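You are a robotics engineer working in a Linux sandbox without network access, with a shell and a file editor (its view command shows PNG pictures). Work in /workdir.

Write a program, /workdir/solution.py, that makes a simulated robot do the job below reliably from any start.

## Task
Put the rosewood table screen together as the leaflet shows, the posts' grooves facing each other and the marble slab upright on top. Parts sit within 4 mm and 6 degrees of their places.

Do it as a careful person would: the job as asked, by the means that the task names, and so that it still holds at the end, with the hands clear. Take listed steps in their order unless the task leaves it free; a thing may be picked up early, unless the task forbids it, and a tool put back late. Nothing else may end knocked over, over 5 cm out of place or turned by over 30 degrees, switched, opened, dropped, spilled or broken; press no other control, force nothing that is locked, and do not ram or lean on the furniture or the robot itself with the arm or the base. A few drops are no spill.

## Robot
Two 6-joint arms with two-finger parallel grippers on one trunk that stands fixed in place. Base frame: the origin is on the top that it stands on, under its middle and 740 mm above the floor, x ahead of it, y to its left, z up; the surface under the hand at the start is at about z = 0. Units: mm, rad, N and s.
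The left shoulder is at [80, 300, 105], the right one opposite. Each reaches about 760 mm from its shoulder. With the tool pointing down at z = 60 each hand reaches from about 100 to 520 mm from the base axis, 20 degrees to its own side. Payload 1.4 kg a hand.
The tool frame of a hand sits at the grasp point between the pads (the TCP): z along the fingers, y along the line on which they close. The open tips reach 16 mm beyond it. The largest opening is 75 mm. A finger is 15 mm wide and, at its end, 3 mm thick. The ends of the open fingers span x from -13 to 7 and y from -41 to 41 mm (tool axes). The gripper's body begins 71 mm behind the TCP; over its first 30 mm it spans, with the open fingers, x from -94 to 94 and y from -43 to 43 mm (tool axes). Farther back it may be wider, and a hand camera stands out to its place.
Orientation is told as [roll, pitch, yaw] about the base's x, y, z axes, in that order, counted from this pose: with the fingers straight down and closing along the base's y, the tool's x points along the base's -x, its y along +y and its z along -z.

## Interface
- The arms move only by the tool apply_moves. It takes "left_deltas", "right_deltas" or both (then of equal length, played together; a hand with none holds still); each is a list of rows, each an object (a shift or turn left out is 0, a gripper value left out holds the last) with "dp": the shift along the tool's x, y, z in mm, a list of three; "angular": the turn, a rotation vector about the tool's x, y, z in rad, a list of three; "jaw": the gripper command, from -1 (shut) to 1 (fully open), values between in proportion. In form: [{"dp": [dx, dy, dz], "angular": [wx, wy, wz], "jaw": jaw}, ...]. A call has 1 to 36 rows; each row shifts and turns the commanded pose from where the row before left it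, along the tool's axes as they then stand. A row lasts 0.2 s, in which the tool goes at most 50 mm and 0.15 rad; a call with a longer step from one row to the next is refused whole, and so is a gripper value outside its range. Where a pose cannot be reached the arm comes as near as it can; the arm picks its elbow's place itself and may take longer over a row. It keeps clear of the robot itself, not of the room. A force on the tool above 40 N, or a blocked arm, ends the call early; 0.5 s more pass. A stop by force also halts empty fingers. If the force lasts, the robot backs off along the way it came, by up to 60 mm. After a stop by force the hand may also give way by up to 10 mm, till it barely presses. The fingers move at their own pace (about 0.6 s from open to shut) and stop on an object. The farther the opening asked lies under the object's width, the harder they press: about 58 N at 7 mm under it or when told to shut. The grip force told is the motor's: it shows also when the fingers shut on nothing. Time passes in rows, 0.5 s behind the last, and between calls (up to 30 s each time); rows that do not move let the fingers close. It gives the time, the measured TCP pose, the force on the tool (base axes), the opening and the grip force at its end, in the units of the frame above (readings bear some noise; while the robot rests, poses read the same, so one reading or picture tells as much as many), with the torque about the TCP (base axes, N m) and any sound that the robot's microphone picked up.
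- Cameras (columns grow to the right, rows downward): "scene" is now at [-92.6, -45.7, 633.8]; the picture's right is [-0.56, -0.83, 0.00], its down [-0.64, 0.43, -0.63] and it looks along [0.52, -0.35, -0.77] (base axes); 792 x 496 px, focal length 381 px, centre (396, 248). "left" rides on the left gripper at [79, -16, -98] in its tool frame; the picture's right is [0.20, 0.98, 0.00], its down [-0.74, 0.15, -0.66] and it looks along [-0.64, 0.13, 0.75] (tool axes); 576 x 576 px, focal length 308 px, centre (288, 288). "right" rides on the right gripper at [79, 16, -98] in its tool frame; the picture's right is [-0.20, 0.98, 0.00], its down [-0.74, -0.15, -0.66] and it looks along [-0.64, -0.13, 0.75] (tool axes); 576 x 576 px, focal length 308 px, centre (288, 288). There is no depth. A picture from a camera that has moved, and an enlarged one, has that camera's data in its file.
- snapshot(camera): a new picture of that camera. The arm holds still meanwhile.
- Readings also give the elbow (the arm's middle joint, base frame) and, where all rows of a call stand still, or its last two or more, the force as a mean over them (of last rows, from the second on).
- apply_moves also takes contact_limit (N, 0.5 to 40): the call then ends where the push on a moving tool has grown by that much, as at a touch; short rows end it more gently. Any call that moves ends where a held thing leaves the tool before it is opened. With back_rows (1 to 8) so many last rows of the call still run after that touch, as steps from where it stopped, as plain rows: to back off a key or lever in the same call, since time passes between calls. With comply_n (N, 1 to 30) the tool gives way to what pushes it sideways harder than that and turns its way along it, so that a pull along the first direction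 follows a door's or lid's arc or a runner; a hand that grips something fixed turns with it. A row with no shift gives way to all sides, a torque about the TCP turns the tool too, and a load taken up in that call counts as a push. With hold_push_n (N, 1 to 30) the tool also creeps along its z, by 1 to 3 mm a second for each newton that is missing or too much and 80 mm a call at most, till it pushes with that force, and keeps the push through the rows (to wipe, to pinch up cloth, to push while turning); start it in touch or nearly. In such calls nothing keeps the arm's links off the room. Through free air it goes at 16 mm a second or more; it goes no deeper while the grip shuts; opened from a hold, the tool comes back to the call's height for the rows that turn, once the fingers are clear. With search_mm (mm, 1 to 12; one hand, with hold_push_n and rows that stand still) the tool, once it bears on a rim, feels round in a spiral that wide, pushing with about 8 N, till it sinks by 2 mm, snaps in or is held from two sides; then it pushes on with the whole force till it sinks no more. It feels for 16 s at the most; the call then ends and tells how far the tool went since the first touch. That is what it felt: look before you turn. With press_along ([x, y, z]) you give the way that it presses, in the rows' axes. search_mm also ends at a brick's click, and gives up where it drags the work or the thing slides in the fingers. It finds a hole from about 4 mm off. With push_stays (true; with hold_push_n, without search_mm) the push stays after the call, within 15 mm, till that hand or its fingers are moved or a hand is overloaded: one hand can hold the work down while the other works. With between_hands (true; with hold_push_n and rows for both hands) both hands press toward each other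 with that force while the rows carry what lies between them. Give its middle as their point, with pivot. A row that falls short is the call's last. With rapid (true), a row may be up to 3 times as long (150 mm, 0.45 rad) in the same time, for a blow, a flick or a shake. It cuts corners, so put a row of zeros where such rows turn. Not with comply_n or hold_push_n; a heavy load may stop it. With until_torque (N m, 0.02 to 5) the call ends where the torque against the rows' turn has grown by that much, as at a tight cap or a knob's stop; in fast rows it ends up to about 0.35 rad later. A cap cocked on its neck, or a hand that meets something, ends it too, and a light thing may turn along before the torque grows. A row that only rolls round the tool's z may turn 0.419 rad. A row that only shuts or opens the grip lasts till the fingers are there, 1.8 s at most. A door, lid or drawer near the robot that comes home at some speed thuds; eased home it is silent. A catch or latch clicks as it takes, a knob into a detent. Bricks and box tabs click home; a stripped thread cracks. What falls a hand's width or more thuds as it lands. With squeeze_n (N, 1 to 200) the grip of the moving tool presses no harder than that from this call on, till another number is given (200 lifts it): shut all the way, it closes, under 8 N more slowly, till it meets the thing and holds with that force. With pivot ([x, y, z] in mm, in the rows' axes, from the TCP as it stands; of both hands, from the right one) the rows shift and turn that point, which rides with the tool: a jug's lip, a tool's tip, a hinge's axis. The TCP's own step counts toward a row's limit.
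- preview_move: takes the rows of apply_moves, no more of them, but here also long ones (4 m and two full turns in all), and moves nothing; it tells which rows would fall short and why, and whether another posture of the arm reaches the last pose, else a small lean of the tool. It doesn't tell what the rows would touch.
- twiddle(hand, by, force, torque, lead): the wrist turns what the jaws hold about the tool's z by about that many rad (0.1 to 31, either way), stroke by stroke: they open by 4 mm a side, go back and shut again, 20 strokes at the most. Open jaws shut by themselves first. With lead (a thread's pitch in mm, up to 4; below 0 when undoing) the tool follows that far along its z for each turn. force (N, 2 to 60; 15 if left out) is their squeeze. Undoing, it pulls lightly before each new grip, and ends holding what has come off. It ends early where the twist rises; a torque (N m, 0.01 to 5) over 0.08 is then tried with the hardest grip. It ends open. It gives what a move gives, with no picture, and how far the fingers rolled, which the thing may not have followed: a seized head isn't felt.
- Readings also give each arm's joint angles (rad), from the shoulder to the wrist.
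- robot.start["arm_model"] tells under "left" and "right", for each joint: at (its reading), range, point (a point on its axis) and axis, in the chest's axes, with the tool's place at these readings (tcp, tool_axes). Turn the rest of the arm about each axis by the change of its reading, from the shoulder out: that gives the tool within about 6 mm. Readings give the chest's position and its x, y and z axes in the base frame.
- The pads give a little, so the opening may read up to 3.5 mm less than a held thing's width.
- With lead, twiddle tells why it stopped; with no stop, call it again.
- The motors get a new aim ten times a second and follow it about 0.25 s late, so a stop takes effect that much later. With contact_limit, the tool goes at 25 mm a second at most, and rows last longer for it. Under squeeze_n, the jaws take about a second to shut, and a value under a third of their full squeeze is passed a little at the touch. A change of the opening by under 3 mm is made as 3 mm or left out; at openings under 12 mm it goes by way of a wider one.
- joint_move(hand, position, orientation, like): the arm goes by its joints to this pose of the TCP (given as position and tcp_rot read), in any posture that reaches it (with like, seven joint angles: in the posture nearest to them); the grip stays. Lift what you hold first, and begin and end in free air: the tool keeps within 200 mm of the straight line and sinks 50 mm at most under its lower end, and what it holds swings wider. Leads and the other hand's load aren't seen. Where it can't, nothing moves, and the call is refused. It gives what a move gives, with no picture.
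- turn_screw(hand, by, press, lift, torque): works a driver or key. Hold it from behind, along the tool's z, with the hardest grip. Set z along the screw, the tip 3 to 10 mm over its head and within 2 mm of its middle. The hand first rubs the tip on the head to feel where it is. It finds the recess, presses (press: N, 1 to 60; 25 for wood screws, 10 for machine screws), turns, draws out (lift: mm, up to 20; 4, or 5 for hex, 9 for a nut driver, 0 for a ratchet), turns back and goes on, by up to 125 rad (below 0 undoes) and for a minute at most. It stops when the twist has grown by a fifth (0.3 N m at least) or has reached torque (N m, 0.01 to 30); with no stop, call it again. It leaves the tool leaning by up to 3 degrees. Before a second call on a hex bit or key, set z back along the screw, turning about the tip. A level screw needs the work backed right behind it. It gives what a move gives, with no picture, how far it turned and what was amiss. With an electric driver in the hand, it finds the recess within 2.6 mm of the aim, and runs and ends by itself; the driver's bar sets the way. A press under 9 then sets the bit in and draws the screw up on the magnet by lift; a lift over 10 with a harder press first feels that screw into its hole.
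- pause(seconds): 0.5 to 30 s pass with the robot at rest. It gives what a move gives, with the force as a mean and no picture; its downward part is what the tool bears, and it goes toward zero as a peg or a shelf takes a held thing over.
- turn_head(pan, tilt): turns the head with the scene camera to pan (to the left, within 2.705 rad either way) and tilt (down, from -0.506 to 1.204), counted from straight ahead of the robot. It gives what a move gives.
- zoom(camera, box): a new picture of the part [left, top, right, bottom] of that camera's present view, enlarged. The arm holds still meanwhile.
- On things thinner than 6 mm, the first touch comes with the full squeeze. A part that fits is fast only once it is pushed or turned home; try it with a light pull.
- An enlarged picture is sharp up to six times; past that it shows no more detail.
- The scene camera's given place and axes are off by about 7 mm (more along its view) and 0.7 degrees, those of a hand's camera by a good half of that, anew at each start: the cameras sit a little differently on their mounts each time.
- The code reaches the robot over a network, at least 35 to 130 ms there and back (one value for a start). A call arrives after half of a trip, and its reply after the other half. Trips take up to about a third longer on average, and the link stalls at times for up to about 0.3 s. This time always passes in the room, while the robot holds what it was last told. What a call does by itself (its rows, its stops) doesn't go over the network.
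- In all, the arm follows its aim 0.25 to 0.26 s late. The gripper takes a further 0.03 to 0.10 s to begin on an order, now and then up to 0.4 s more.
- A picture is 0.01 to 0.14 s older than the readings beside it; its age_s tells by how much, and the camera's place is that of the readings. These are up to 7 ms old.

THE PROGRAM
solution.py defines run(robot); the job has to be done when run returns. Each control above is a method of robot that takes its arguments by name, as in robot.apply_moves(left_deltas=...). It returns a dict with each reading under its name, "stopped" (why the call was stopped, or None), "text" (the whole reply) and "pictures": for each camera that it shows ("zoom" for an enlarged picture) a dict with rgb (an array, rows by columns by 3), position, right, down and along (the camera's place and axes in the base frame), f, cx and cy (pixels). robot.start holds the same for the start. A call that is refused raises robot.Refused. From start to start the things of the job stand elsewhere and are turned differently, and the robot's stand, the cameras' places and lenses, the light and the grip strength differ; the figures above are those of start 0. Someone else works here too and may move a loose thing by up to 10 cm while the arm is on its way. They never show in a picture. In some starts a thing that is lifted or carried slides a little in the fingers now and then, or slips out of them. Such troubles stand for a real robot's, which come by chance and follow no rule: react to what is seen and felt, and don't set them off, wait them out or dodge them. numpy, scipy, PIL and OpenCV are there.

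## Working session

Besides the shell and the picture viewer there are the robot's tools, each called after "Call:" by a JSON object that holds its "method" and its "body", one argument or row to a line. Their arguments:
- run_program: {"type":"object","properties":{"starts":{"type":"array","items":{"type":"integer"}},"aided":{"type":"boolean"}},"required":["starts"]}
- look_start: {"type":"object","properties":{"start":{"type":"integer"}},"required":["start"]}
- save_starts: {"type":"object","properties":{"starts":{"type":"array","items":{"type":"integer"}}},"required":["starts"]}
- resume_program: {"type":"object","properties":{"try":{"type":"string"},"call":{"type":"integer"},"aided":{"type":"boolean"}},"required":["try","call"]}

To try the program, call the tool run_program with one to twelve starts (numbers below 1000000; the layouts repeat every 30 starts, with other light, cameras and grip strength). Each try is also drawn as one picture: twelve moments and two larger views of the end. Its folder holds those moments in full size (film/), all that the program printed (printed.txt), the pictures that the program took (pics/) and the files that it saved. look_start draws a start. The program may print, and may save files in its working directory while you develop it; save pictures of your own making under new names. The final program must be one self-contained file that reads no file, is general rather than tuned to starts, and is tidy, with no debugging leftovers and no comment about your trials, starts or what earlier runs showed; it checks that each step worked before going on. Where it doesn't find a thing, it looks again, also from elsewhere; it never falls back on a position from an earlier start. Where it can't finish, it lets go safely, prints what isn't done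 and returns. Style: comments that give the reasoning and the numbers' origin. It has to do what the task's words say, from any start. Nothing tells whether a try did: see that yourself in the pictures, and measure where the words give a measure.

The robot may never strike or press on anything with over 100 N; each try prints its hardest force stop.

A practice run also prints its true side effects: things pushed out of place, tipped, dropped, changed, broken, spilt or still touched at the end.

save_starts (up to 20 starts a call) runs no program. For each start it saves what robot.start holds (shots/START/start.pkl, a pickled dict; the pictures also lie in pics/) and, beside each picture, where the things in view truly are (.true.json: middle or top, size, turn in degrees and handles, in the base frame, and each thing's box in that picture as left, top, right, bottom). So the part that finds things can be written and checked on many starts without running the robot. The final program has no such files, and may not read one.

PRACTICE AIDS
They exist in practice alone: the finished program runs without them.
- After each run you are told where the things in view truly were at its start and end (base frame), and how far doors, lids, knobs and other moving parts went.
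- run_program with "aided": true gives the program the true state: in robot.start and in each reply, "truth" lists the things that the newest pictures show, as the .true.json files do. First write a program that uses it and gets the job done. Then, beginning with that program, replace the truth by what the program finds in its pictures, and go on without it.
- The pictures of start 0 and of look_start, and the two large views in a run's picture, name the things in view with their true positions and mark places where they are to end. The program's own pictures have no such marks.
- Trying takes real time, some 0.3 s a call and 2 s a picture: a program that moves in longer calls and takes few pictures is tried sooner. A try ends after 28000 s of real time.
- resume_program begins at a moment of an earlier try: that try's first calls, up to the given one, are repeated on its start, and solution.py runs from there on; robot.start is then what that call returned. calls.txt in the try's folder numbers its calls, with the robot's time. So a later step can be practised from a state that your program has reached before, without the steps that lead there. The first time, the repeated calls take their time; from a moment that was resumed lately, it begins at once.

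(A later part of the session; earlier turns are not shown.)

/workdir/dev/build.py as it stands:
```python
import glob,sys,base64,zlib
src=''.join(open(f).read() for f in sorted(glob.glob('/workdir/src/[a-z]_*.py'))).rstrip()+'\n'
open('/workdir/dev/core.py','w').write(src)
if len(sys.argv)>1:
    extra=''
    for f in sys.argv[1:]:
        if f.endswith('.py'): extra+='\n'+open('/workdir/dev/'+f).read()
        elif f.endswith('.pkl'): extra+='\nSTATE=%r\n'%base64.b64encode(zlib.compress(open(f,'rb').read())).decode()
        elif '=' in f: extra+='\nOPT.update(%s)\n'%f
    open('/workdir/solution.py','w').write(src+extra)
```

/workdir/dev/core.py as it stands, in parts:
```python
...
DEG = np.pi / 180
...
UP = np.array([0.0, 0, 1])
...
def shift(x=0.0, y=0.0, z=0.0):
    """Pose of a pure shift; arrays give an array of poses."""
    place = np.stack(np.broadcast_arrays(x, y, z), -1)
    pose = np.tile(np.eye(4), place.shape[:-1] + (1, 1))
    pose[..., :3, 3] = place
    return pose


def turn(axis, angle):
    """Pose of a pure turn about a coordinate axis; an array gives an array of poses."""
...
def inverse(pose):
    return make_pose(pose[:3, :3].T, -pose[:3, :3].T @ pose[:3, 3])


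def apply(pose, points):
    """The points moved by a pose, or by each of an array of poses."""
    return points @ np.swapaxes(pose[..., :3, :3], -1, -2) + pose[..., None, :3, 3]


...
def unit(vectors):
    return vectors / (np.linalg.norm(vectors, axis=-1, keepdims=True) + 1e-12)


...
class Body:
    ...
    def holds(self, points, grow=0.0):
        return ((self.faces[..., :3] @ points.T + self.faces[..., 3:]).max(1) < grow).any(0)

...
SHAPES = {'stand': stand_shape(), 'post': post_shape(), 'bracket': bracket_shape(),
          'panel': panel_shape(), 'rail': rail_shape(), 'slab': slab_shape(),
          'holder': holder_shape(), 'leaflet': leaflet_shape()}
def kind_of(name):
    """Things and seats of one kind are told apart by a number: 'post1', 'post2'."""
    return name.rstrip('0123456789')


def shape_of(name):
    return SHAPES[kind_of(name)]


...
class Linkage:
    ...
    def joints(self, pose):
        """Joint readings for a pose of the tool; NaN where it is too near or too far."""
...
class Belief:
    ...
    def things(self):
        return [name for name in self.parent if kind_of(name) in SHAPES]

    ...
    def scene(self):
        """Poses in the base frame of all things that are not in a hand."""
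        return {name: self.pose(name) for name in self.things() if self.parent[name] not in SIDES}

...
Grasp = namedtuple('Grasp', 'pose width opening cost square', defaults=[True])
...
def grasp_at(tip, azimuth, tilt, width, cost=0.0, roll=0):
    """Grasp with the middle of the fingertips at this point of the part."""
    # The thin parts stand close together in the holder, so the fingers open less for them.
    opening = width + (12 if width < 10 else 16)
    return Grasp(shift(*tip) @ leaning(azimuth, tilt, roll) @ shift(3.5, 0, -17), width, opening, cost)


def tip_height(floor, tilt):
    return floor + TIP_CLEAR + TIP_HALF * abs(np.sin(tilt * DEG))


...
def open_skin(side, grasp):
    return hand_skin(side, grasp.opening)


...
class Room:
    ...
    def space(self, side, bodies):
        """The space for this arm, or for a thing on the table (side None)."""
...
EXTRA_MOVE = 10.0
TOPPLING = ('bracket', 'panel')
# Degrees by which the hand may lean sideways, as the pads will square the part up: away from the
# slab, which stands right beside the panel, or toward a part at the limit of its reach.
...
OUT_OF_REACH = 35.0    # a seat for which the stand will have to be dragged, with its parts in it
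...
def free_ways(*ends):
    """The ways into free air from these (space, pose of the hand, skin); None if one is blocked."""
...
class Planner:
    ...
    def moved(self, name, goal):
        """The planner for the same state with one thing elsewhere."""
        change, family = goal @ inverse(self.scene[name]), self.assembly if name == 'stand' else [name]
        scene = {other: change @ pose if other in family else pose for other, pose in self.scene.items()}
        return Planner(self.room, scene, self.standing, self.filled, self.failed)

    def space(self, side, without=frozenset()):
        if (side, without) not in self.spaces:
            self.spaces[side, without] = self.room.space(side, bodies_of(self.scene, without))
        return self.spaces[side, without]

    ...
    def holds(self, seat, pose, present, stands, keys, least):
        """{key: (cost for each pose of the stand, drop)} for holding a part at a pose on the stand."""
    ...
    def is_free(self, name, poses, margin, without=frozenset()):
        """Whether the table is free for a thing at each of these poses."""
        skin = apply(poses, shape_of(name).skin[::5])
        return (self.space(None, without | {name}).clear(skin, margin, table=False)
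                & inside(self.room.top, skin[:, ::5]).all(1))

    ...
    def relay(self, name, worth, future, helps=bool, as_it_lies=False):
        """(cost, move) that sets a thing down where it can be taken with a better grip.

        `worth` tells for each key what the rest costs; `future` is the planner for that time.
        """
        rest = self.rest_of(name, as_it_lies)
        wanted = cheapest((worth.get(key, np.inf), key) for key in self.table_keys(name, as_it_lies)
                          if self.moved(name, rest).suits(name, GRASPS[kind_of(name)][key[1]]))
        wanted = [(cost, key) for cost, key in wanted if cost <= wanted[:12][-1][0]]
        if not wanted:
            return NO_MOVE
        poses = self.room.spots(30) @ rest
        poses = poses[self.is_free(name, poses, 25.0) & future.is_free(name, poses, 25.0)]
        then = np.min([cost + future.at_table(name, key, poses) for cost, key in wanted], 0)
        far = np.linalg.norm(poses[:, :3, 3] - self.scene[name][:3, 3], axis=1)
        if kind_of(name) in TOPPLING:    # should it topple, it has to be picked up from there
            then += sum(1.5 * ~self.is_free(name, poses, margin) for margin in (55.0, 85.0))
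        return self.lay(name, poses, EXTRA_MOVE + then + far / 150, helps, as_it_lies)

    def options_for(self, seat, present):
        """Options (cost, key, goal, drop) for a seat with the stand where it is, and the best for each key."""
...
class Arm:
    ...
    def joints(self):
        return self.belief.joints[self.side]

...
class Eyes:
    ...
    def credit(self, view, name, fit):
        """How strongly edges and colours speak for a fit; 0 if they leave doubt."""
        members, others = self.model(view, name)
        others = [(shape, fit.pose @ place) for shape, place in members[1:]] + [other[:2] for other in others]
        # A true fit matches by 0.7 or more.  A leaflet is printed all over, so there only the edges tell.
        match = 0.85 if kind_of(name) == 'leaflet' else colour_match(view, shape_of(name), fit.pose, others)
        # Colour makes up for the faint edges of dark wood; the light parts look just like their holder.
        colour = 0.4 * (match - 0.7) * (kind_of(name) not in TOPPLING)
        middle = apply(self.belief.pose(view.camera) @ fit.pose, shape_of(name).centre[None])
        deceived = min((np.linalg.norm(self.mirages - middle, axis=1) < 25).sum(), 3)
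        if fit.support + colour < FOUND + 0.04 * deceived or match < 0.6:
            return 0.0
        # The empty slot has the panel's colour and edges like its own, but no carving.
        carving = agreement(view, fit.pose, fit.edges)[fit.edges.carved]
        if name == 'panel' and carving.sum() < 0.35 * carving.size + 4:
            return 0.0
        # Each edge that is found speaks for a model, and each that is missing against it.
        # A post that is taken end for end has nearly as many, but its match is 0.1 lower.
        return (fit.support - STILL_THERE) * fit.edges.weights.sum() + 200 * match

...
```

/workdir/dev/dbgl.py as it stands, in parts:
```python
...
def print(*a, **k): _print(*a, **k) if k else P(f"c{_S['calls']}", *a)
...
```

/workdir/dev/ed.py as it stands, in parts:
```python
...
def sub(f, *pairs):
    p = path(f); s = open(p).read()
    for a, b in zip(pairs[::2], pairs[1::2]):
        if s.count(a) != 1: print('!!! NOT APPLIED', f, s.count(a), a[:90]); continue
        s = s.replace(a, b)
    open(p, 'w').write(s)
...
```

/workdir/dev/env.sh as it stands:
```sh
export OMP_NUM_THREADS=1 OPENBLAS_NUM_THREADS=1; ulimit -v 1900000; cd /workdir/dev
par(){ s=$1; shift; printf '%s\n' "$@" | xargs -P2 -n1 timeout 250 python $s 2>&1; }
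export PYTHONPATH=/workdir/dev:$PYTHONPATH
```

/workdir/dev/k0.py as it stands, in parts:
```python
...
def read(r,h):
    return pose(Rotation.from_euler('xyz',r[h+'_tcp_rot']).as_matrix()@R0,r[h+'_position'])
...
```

```bash
cd /workdir; cat src/h_arm.py; cat dev/ed.py; cd dev; . ./env.sh; python build.py; awk 'length>120 {n++} END {print n" long lines"}' core.py; awk 'length>120 {print length}' core.py | sort -n | tail -3; python -m pyflakes core.py 2>&1 | head
```

```text
# ---------------------------------------------------------------------------------------------
# Moving an arm
# ---------------------------------------------------------------------------------------------

MOST_ROWS = 36
CREEP = 3.0            # mm a row; at this even pace the joints' friction stays the same
RUN_UP = 12.0          # mm of such motion after which the friction has settled
# N mm per rad, from pressing on the table.  The wrist is little more than a hinge.
STIFFNESS = np.array([80e3, 80e3, 80e3, 8e3, 8e3, 8e3])
# rad by which friction holds each joint short of its aim, and more for each N m that it bears;
# from moving the joints to and fro.
FRICTION = np.array([4, 3, 4, 5, 5, 5]) / 1000
FRICTION_PER_TORQUE = np.array([0, 1.2, 0.3, 0, 0, 0]) / 1000


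class Arm:
    """Goals are true poses of the tool.  The aim sent to the motors differs from the goal by the
    believed error of the readings, and by a lead that makes up for friction and sag."""

    def __init__(self, robot, belief, side):
        self.robot, self.belief, self.side, self.nominal = robot, belief, side, NOMINAL[side]
        self.mirror = np.array([-1, 1, 1, 1, -1, -1]) if side == 'left' else np.ones(6)
        self.squeezing = False
        self.restart(robot.start)
        # At the start the fingertips are within some millimetres of where they are read.
        belief.observe(None, side, self.aim, np.diag([1, 1, 1, 0, 0, 0]) / 4.0 ** 2)

    def reading(self, reply):
        rotation = Rotation.from_euler('xyz', reply[f'{self.side}_tcp_rot']).as_matrix()
        return make_pose(rotation, reply[f'{self.side}_position']) @ FINGERS_DOWN

    def restart(self, reply):
        """At the start, after a stop and after falling short, the robot aims at where the arm is."""
        self.aim = self.reading(reply)
        self.note(reply)
        self.goal, self.heading, self.lead = self.joints(), np.zeros(6), np.zeros(6)

    def note(self, reply):
        """Take in a reply.  Joint and tool readings bear separate noise, so both are used."""
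        told = np.array(reply[f'{self.side}_joint angles'])
        told = self.mirror * np.r_[told[[0, 1, 3, 4]], np.pi / 2 - told[5], -told[6]]
        solved = self.nominal.joints(self.reading(reply))
        self.note_joints(told if np.isnan(solved).any() else (told + solved) / 2,
                         reply[f'{self.side}_gripper_width'])

    def note_joints(self, joints, opening):
        self.belief.read_arm(self.side, joints, self.nominal.joints(self.aim), opening)

    def pose(self):
        return self.belief.pose(self.side)

    def joints(self):
        return self.belief.joints[self.side]

    def opening(self):
        return self.belief.opening[self.side]

    def check(self, reply):
        if reply['stopped']:
            self.restart(reply)
            raise Trouble(f"the {self.side} arm was {reply['stopped']}")
        if 'short by' in reply['text']:
            self.restart(reply)
        self.note(reply)

    def play(self, rows):
        self.check(self.robot.apply_moves(**{f'{self.side}_deltas': rows}))

    def anchor(self):
        """Rows only add to the robot's own aim, which is not told; a joint move sets it outright."""
        q = self.goal * self.mirror
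        with contextlib.suppress(self.robot.Refused):
            self.check(self.robot.joint_move(
                hand=self.side, position=self.aim[:3, 3].tolist(),
                orientation=Rotation.from_matrix((self.aim @ FINGERS_DOWN)[:3, :3]).as_euler('xyz').tolist(),
                like=[q[0], q[1], 0.0, q[2], q[3], np.pi / 2 - q[4], -q[5]]))

    def set_opening(self, opening):
        self.squeezing = opening == 0
        self.play([{'jaw': 2 * opening / WIDEST - 1}])

    def bracing(self, q, newtons, point):
        """The lead with which this point of the tool pushes straight up, without moving."""
        links = self.nominal.links(q)
        point = links[-1][:3] @ [*point, 1]
        return newtons / STIFFNESS * [np.cross(link[:3, axis], point - link[:3, 3])[2]
                                      for link, axis in zip(links, JOINT_AXES)]

    def follow(self, way, push=0.0, point=(0, 0, 0)):
        """Lead the joints through these readings, one to a row, and push a point of the tool down."""
        aims = [self.aim]
        for q in way:
            # Friction changes sides as soon as a joint turns back.
            self.heading, self.goal = np.clip(self.heading + (q - self.goal) / 0.002, -1, 1), q
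            friction = FRICTION + FRICTION_PER_TORQUE * np.abs(self.belief.torques(self.side, q))
            q = (q + self.lead + friction * self.heading
                 + self.bracing(q, *self.belief.load[self.side]) - self.bracing(q, push, point))
            aim = self.nominal.tool(np.clip(q, JOINT_LOW + 0.005, JOINT_HIGH - 0.005))
            aims.extend(straight(aims[-1], aim, 45.0, 0.145))
        motions = [untwist(inverse(a) @ b).tolist() for a, b in zip(aims, aims[1:])]
        for first in range(0, len(motions), MOST_ROWS):
            self.aim = aims[:first + MOST_ROWS + 1][-1]
            self.play([{'dp': motion[:3], 'angular': motion[3:]} for motion in motions[first:first + MOST_ROWS]])

    def joints_for(self, goal):
        """What the joints will read when the tool is truly at the goal."""
        q = self.joints()
        for _ in range(2):
            q = self.belief.linkage(self.side, q).joints(goal)
            if slack(q) < -0.02:
                raise Trouble(f'a pose is out of reach of the {self.side} arm')
        return q

    def line(self, goals, step=CREEP, push=0.0, point=(0, 0, 0)):
        """Go straight to one goal or through several, at this many mm a row, pushing a point down."""
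        corners = [self.goal, *map(self.joints_for, np.reshape(goals, (-1, 4, 4)))]
        way = []
        for a, b in zip(corners, corners[1:]):
            poses = straight(self.nominal.tool(a), self.nominal.tool(b), step, step / 100)
            way += [*self.nominal.joints(poses[:-1]), b]
        self.follow([q for q in way if np.isfinite(q).all()], push, point)

    def swing(self, corners):
        """Go through these joint readings, all joints evenly; only for free air."""
        self.lead = np.zeros(6)
        for corner in corners:
            self.follow(self.nominal.between(self.goal, corner, 30))
        self.anchor()

    def rear(self):
        """Raise the hand by some 40 mm with the shoulder alone, which is always within reach."""
        self.follow(self.nominal.between(self.goal, self.goal - [0, 0.12, 0, 0, 0, 0], 8))

    def travel(self, space, q, skin, margins):
        """Go round the obstacles to these joint angles, keeping the widest margin that allows it."""
        for margin in margins:
            corners = space.route(self.joints(), q, skin, margin)
            if corners:
                self.swing(corners)
                return True
        return False

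    def miss(self, goal, point=(0, 0, 0)):
        """From where this point of the tool is, to where it should be."""
        return (goal - self.pose())[:3] @ [*point, 1]

    def learn(self, goal, share=1.0):
        """Add a share of what the joints fall short of the goal to the lead."""
        self.lead = np.clip(self.lead + share * (self.joints_for(goal) - self.joints()), -0.06, 0.06)

    def settle(self, goal, back, tolerance, point=(0, 0, 0)):
        """Come to the goal from the direction `back`, until the point is true across that direction.

        Friction is known only roughly.  Arriving just as the arm will go on makes what is left of
        it repeat, so that the lead can take it out.  Every move also scatters by up to 1 mm, so
        later rounds count for less.
        """
        far = np.inf
        for share in (1.0, 0.7, 0.5, 0.5):
            self.line([shift(*RUN_UP * unit(back)) @ goal, goal])
            miss = self.miss(goal, point)
            before, far = far, np.linalg.norm(miss)
            if far > max(8.0, 0.7 * before):
                self.lead = np.zeros(6)
                raise Trouble(f'the {self.side} arm is held back')
            close = np.linalg.norm(np.cross(miss, unit(back))) < tolerance and far < 2 * tolerance
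            self.learn(goal, 0.5 if close else share)
            if close:
                return


def path(f): return f if '/' in f else '/workdir/src/' + f + ('' if f.endswith('.py') else '.py')
def sub(f, *pairs):
    p = path(f); s = open(p).read()
    for a, b in zip(pairs[::2], pairs[1::2]):
        if s.count(a) != 1: print('!!! NOT APPLIED', f, s.count(a), a[:90]); continue
        s = s.replace(a, b)
    open(p, 'w').write(s)
def between(f, start, end, new):
    p = path(f); s = open(p).read(); a = s.index(start); b = s.index(end, a) if end else len(s)
    open(p, 'w').write(s[:a] + new + s[b:])
10 long lines
124
125
125
python3.13: No module named pyflakes
```

```bash
cd /workdir/dev; . ./env.sh; cp -r ../src src_bak16; grep -n '.\{121,\}' ../src/*.py | cut -c1-200; python - <<'E'
import ast,re,collections
s=open('core.py').read(); t=ast.parse(s)
names=collections.Counter(re.findall(r'[A-Za-z_]\w*',s))
for n in ast.walk(t):
    if isinstance(n,(ast.FunctionDef,ast.ClassDef)) and names[n.name]<2: print('unused def',n.name)
    if isinstance(n,ast.Name) and isinstance(n.ctx,ast.Store) and names[n.id]<2: print('unused name',n.id,n.lineno)
    if isinstance(n,ast.Attribute) and isinstance(n.ctx,ast.Store) and names[n.attr]<2: print('unused attr',n.attr,n.lineno)
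for f in ast.walk(t):
    if isinstance(f,ast.FunctionDef):
        st={x.id for x in ast.walk(f) if isinstance(x,ast.Name) and isinstance(x.ctx,ast.Store)}|{a.arg for a in f.args.args}
        ld={x.id for x in ast.walk(f) if isinstance(x,ast.Name) and isinstance(x.ctx,ast.Load)}
        u=st-ld-{'_','self'}
        if u: print(f.name,u)
E
```

```text
../src/a_geometry.py:211:        carved = [[*(a + b) / 2, *unit(b - a), len(line), 0] for line in carving for a, b in zip(line, [*line[1:], line[0]])]
../src/e_vision.py:321:    return area, np.array([m['m10'], m['m01']]) / area, np.array([[m['mu20'], m['mu11']], [m['mu11'], m['mu02']]]) / area
../src/f_grasps.py:88:    faces = [grasp_at((-30, 0, tip_height(0, tilt)), 0, tilt, 8, 0.0, roll) for tilt in (40, 50, 60) for roll in (0, 180)]
../src/f_grasps.py:95:    return [Grasp(shift(z=12) @ turn(X, lean * DEG) @ shift(z=-8) @ grasp_at((0, 0, tip_height(0, tilt)), 0, tilt, 18).pose,
../src/g_plan.py:432:                start, end = (during.arm.joints(shift(*way[-1]) @ at) for way, at in zip(move.ways[1:3], (lifted, entry)))
../src/g_plan.py:528:            cost = np.mean([np.min([np.full(len(stands), OUT_OF_REACH)] + [start[key] + cost for cost, key, _, _ in options
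../src/g_plan.py:542:        effort = np.linalg.norm(offsets[:, :2, 3], axis=1) / 100 + np.abs(np.arctan2(offsets[:, 1, 0], offsets[:, 0, 0]))
../src/g_plan.py:575:                ways = free_ways(*((state.space(first.side), state.scene['stand'] @ first.grasp.pose, open_skin(*first[1:3]))
../src/i_eyes.py:175:        return [name for name in self.belief.things() if self.belief.parent[name] is None and kind_of(name) != 'leaflet']
../src/i_eyes.py:284:            over = SHAPES['holder'].holds(apply(inverse(belief.pose('holder')) @ pose, skin) * [1, 1, 0] + 10 * UP, -3.0)
```

```bash
cd /workdir; grep -n "#\|\"\"\"" src/c_body.py src/d_belief.py src/e_vision.py | cut -d: -f3- | sed -E 's/^ +//' | grep -v '^# -----' | cut -c1-150
```

```text
# The robot's body.  Link lengths and joint ranges are those of robot.start["arm_model"]; the
# angles here are counted as yaw, shoulder, elbow, wrist pitch, wrist side and roll.
PARKED = np.array([0, -0.35, 1.4, 1.4, 0, 0])    # drawn in, with the hand 300 mm up
FINGERS_DOWN = turn(Y, np.pi)    # the tool's orientation at roll, pitch and yaw 0
"""An arm's kinematics, given where its base stands and what its joint readings are off by.
"""
"""Poses of turret, upper arm, forearm, the three wrist links and the tool."""
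"""Joint readings for a pose of the tool; NaN where it is too near or too far."""
# Nearly stretched, or with the wrist close to the turret's axis, the arm is hard to steer.
"""Joints from start (left out) to goal, so close that the tool keeps to step and angle."""
"""For each row of q, whether the hand comes within the margin of where the robot holds it back.
"""
near = (q[:, 2] > 2.1) | (q[:, 0] * np.sign(nominal.base[1, 3]) < -1.0)    # folded, or turned inward
gaps = [(np.hypot(x, z) - 42, np.abs(y) - 38), (np.hypot(x, y) - 38, np.abs(z - 115) - 115)]    # upper arm
gaps += [(np.maximum(x - 40, np.abs(y) - 100), z - 57), (np.hypot(x, y) - 45, z - 75)]    # turret
gaps += [(np.hypot(x, y) - 54, z - 52), (np.hypot(x, y) - 36, z - 100)]    # trunk
"""The moving bodies with their poses in the base frame."""
"""Angle to the nearest end of a joint's range; negative where the pose is out of reach."""
"""Tool whose fingers point down and, by the tilt, toward the azimuth (all in degrees).
"""
"""A finger in the tool frame, shut; from sections (z, x of the sloping back edge, thickness)."""
# Outlines of the hand and the links, measured in pictures and rounded outward.
"""The bodies of a hand with their poses in the tool frame."""
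# What is believed: where things are, and how the robot's readings err
# A joint's true angle is its reading plus these terms.  Each row gives the spread, in degrees,
# for the six joints; the sizes come from fitting the terms to many views of a thing at rest.
[0.6, 0.6, 0.8, 2.2, 1.8, 1.8],           # a fixed offset
[0.0, 0.05, 0.08, 0.3, 0.3, 0.3],         # bending, per N m of the weight's torque
[0.0, 0.15, 0.0, 0.15, 0.15, 0.1],        # play, taken up on the side of that torque
[0.07, 0.05, 0.05, 0.07, 0.07, 0.15],     # play, taken up by the last motion
[0.1, 0.1, 0.15, 0.25, 0.2, 0.15],        # per rad away from the working posture
[0.1, 0.07, 0.09, 0.15, 0.12, 0.15]])     # the rest, which holds only near one posture
REST_RANGE = 0.6       # rad of joint motion over which that rest is forgotten
# Rough weights in N: (link, weight, place in the link's frame).
NO_LOAD = (0.0, (0, 0, 0))    # weight of a held thing, and its place in the tool frame
"""Covariance of a twist from standard deviations along and about the axes."""
"""Covariance, in its own frame, of a thing that can only shift and turn on the table."""
"""An error-state Kalman filter over a tree of frames.
"""
# An arm's base was found up to 17 mm and 1 degree from where the readings have it.
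"""Forget how the name's error was tied to the others, and give it this covariance."""
"""Tie a thing to the hand that has gripped it: the pads centre it and square it up."""
"""Count a thing's pose in another frame, in which it looks the same."""
"""Poses in the base frame of all things that are not in a hand."""
"""Take in new readings of an arm, and the joint angles that it was aimed at."""
"""N m with which the weights turn each joint at these readings."""
"""What each error term is multiplied by at these joint readings."""
"""The arm's true kinematics near a posture."""
"""Pose in the base frame, and its twist there for each error of the state."""
"""The name's pose as seen from the observer, and its own-frame twist for each error."""
"""Covariance of that relative pose."""
"""Iterated Kalman update with a measured relative pose and its information matrix."""
"""Name, body and pose of everything that can stand in a camera's way."""
# Seeing: fitting edge models to pictures, and searching pictures by colour
MODEL_ERROR = 0.2      # mm by which one edge of a model may be off, all along it
HALO = 0.2             # mm by which blur and rounded corners widen or narrow a whole outline
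PIXEL_ERROR = 0.4      # scatter of a single sample of an edge
"""One picture, taken by the camera that is this node of the belief.
"""
self.middle = np.array([picture['cx'], picture['cy']]) - 0.5    # pixel centres are whole
# Rosewood in glare is as bright as the table, so colour differences count as edges too.
"""Pixels of points given in the camera's frame."""
"""Pixels of the edge samples, the edges' unit normals there, and pixels per mm."""
"""Sideways motion of the points, in mm as the camera sees it, for each twist of the pose."""
"""The clearest edge within about `reach` pixels along each normal: pixel, clarity 0..1."""
# A slope of 2.5 grey levels a pixel stands well out of the cameras' grain.
"""How much each pixel looks like a material, from its ratios to the picture's grey."""
# The grey table stays within 0.05 of 0; rosewood has red >= 0.1 even in glare and less
# yellow than red; the pale woods have about twice as much yellow as red.
return ramp(logs.mean(2) + 2 * np.clip(yellow, 0, 0.15), 0.0, 1.1) * ramp(-yellow, -0.3, -0.2)    # paper
"""Soft maps of a picture's edges in eight directions, shrunk by a factor and given a border."""
"""Which of the eight maps has the edges with these normals."""
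"""The edge samples that should show, and the share of the model's own that this is.
"""
"""Poses, among those that the covariance allows, whose edges lie on edges of the picture.
"""
follow = cov @ common.T @ np.linalg.inv(shifts)    # the likeliest twist for a shift
"""Pull the model onto the nearest edges, which are sought within ever fewer mm.
"""
# The samples of one edge share its model error, so together they count as two.
"""Fit the members, as one rigid body, near their expected pose; None if too little shows."""
"""How clearly the picture has an edge within about so many mm of each sample, from 0 to 1."""
"""How far a tall thing has slid down along its long edges, which leaves only its ends to tell."""
"""Whether a fit explains the picture clearly better than another of the same model.
"""
"""Points that have the thing's colour, and pairs of points of which at least one has not."""
# The blank margin of its face, and the air beside it.
# As many at the ends as along the sides, or the table's wooden rim would pass for a post.
# Seen at a slant the thing covers the table behind it, but not the air above that spot.
"""Mask of the pixels that these bodies (with poses in the base frame) cover."""
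"""How well a thing's colour fills its outline and ends there: 1 at best, 0 by chance.
"""
"""Whether both ends of a long thing are in sight, and its colour stops at them.
"""
"""Area, centroid and covariance of what lies within an outline."""
"""Poses before the camera at which the panel's ovals would match a pair of thin dark rings."""
"""Points that stay the same in a slanted view: on the line between the rings, and farthest off it."""
"""The image's values at points of the base frame; the default outside the picture."""
"""Places on the table where the colours fit the thing lying as `rest`: (score, pose), best first.
"""
# Cell and angle are such that a probe moves by less than its distance from the outline.
```

```bash
cd /workdir/dev; . ./env.sh; sed -n 316,322p ../src/e_vision.py; cat > e22.py <<'E'
from ed import *
sub('a_geometry', """        carved = [[*(a + b) / 2, *unit(b - a), len(line), 0] for line in carving for a, b in zip(line, [*line[1:], line[0]])]
""", """        carved = [[*(a + b) / 2, *unit(b - a), len(line), 0]
                  for line in carving for a, b in zip(line, np.roll(line, -1, 0))]
""")
sub('e_vision', """    return area, np.array([m['m10'], m['m01']]) / area, np.array([[m['mu20'], m['mu11']], [m['mu11'], m['mu02']]]) / area
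""", """    first, second = [m['m10'], m['m01']], [[m['mu20'], m['mu11']], [m['mu11'], m['mu02']]]
    return area, np.array(first) / area, np.array(second) / area
""")
sub('f_grasps', """    faces = [grasp_at((-30, 0, tip_height(0, tilt)), 0, tilt, 8, 0.0, roll) for tilt in (40, 50, 60) for roll in (0, 180)]
""", """    faces = [grasp_at((-30, 0, tip_height(0, tilt)), 0, tilt, 8, 0.0, roll)
             for tilt in (40, 50, 60) for roll in (0, 180)]
""", """    return [Grasp(shift(z=12) @ turn(X, lean * DEG) @ shift(z=-8) @ grasp_at((0, 0, tip_height(0, tilt)), 0, tilt, 18).pose,
                  20.0, 34.0, 4.0, False) for tilt in (0, 20, 35) for lean in (-12, 12)]
""", """    upright = [grasp_at((0, 0, tip_height(0, tilt)), 0, tilt, 18).pose for tilt in (0, 20, 35)]
    return [Grasp(shift(z=12) @ turn(X, lean * DEG) @ shift(z=-8) @ pose, 20.0, 34.0, 4.0, False)
            for pose in upright for lean in (-12, 12)]
""")
sub('g_plan', """                start, end = (during.arm.joints(shift(*way[-1]) @ at) for way, at in zip(move.ways[1:3], (lifted, entry)))
""", """                start, end = during.arm.joints(shift(*np.transpose([way[-1] for way in move.ways[1:3]]))
                                               @ [lifted, entry])
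""", """            cost = np.mean([np.min([np.full(len(stands), OUT_OF_REACH)] + [start[key] + cost for cost, key, _, _ in options
                                                                          if key in start], 0) for start in starts], 0)
""", """            ways = [[start[key] + cost for cost, key, _, _ in options if key in start] for start in starts]
            cost = np.mean([np.min([np.full(len(stands), OUT_OF_REACH), *costs], 0) for costs in ways], 0)
""", """        effort = np.linalg.norm(offsets[:, :2, 3], axis=1) / 100 + np.abs(np.arctan2(offsets[:, 1, 0], offsets[:, 0, 0]))
""", """        effort = np.linalg.norm(offsets[:, :2, 3], axis=1) / 100 + np.arccos(np.clip(offsets[:, 0, 0], -1, 1))
""", """                ways = free_ways(*((state.space(first.side), state.scene['stand'] @ first.grasp.pose, open_skin(*first[1:3]))
                                   for state in (self, self.moved('stand', first.goal))))
""", """                skin = open_skin(first.side, first.grasp)
                ways = free_ways(*((state.space(first.side), state.scene['stand'] @ first.grasp.pose, skin)
                                   for state in (self, self.moved('stand', first.goal))))
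""", """TOPPLING = ('bracket', 'panel')
""", """TOPPLING = ('bracket', 'panel')    # 8 mm thin: on the table they stand, but may fall over
""", """        if kind_of(name) in TOPPLING:    # should it topple, it has to be picked up from there
            then += sum(1.5 * ~self.is_free(name, poses, margin) for margin in (55.0, 85.0))
""", """        if kind_of(name) in TOPPLING:
            # Should it topple, it has to be picked up from there.  A bracket falls over its straight edge.
            fallen = poses @ shift(x=35.0 * (kind_of(name) == 'bracket'))
            then += sum(1.5 * ~self.is_free(name, fallen, margin) for margin in (55.0, 85.0))
""")
sub('i_eyes', """        return [name for name in self.belief.things() if self.belief.parent[name] is None and kind_of(name) != 'leaflet']
""", """        return [name for name in self.belief.things()
                if self.belief.parent[name] is None and kind_of(name) != 'leaflet']
""", """            over = SHAPES['holder'].holds(apply(inverse(belief.pose('holder')) @ pose, skin) * [1, 1, 0] + 10 * UP, -3.0)
""", """            footprint = apply(inverse(belief.pose('holder')) @ pose, skin) * [1, 1, 0]
            over = SHAPES['holder'].holds(footprint + 10 * UP, -3.0)
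""", """        # Colour makes up for the faint edges of dark wood; the light parts look just like their holder.
        colour = 0.4 * (match - 0.7) * (kind_of(name) not in TOPPLING)
""", """        # Colour makes up for the faint edges of dark wood; the light parts look just like their holder.
        colour = 0.4 * (match - 0.7) * (name == 'holder' or shape_of(name).colour != 'boxwood')
""")
E
python e22.py; python build.py dbg.py; awk 'length>120' core.py; timeout 550 python t5.py 0 7 2>&1 | tail -8
```

```text
def moments_of(outline):
    """Area, centroid and covariance of what lies within an outline."""
    m = cv2.moments(outline.astype(np.float32))
    area = max(m['m00'], 1e-9)
    return area, np.array([m['m10'], m['m01']]) / area, np.array([[m['mu20'], m['mu11']], [m['mu11'], m['mu02']]]) / area

0 27s 537MB 14 S:r>(320,-300,-30)t0 p1:rt63 p2:r>(348,-512,45)t0 p2:rt55 p2:rt48 b1:rt55 b2:rt55 b3:r>(130,-100,150)t24 b3:rt0 b4:r>(130,-100,150)t24 b4:rt0 panel:rt30d24 rail:rt30 slab:rt58
7 34s 537MB 14 S:r>(280,-180,0)t0 p2:rt55 p1:r>(152,-408,-135)t18 p1:rt55 p1:rt48 b1:rt55 b3:rt10 b2:r>(250,-310,-90)t24 b2:rt0 b4:l>(100,-40,-150)t10 b4:rt0 panel:rt30d24 rail:rt30 slab:rt58
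```

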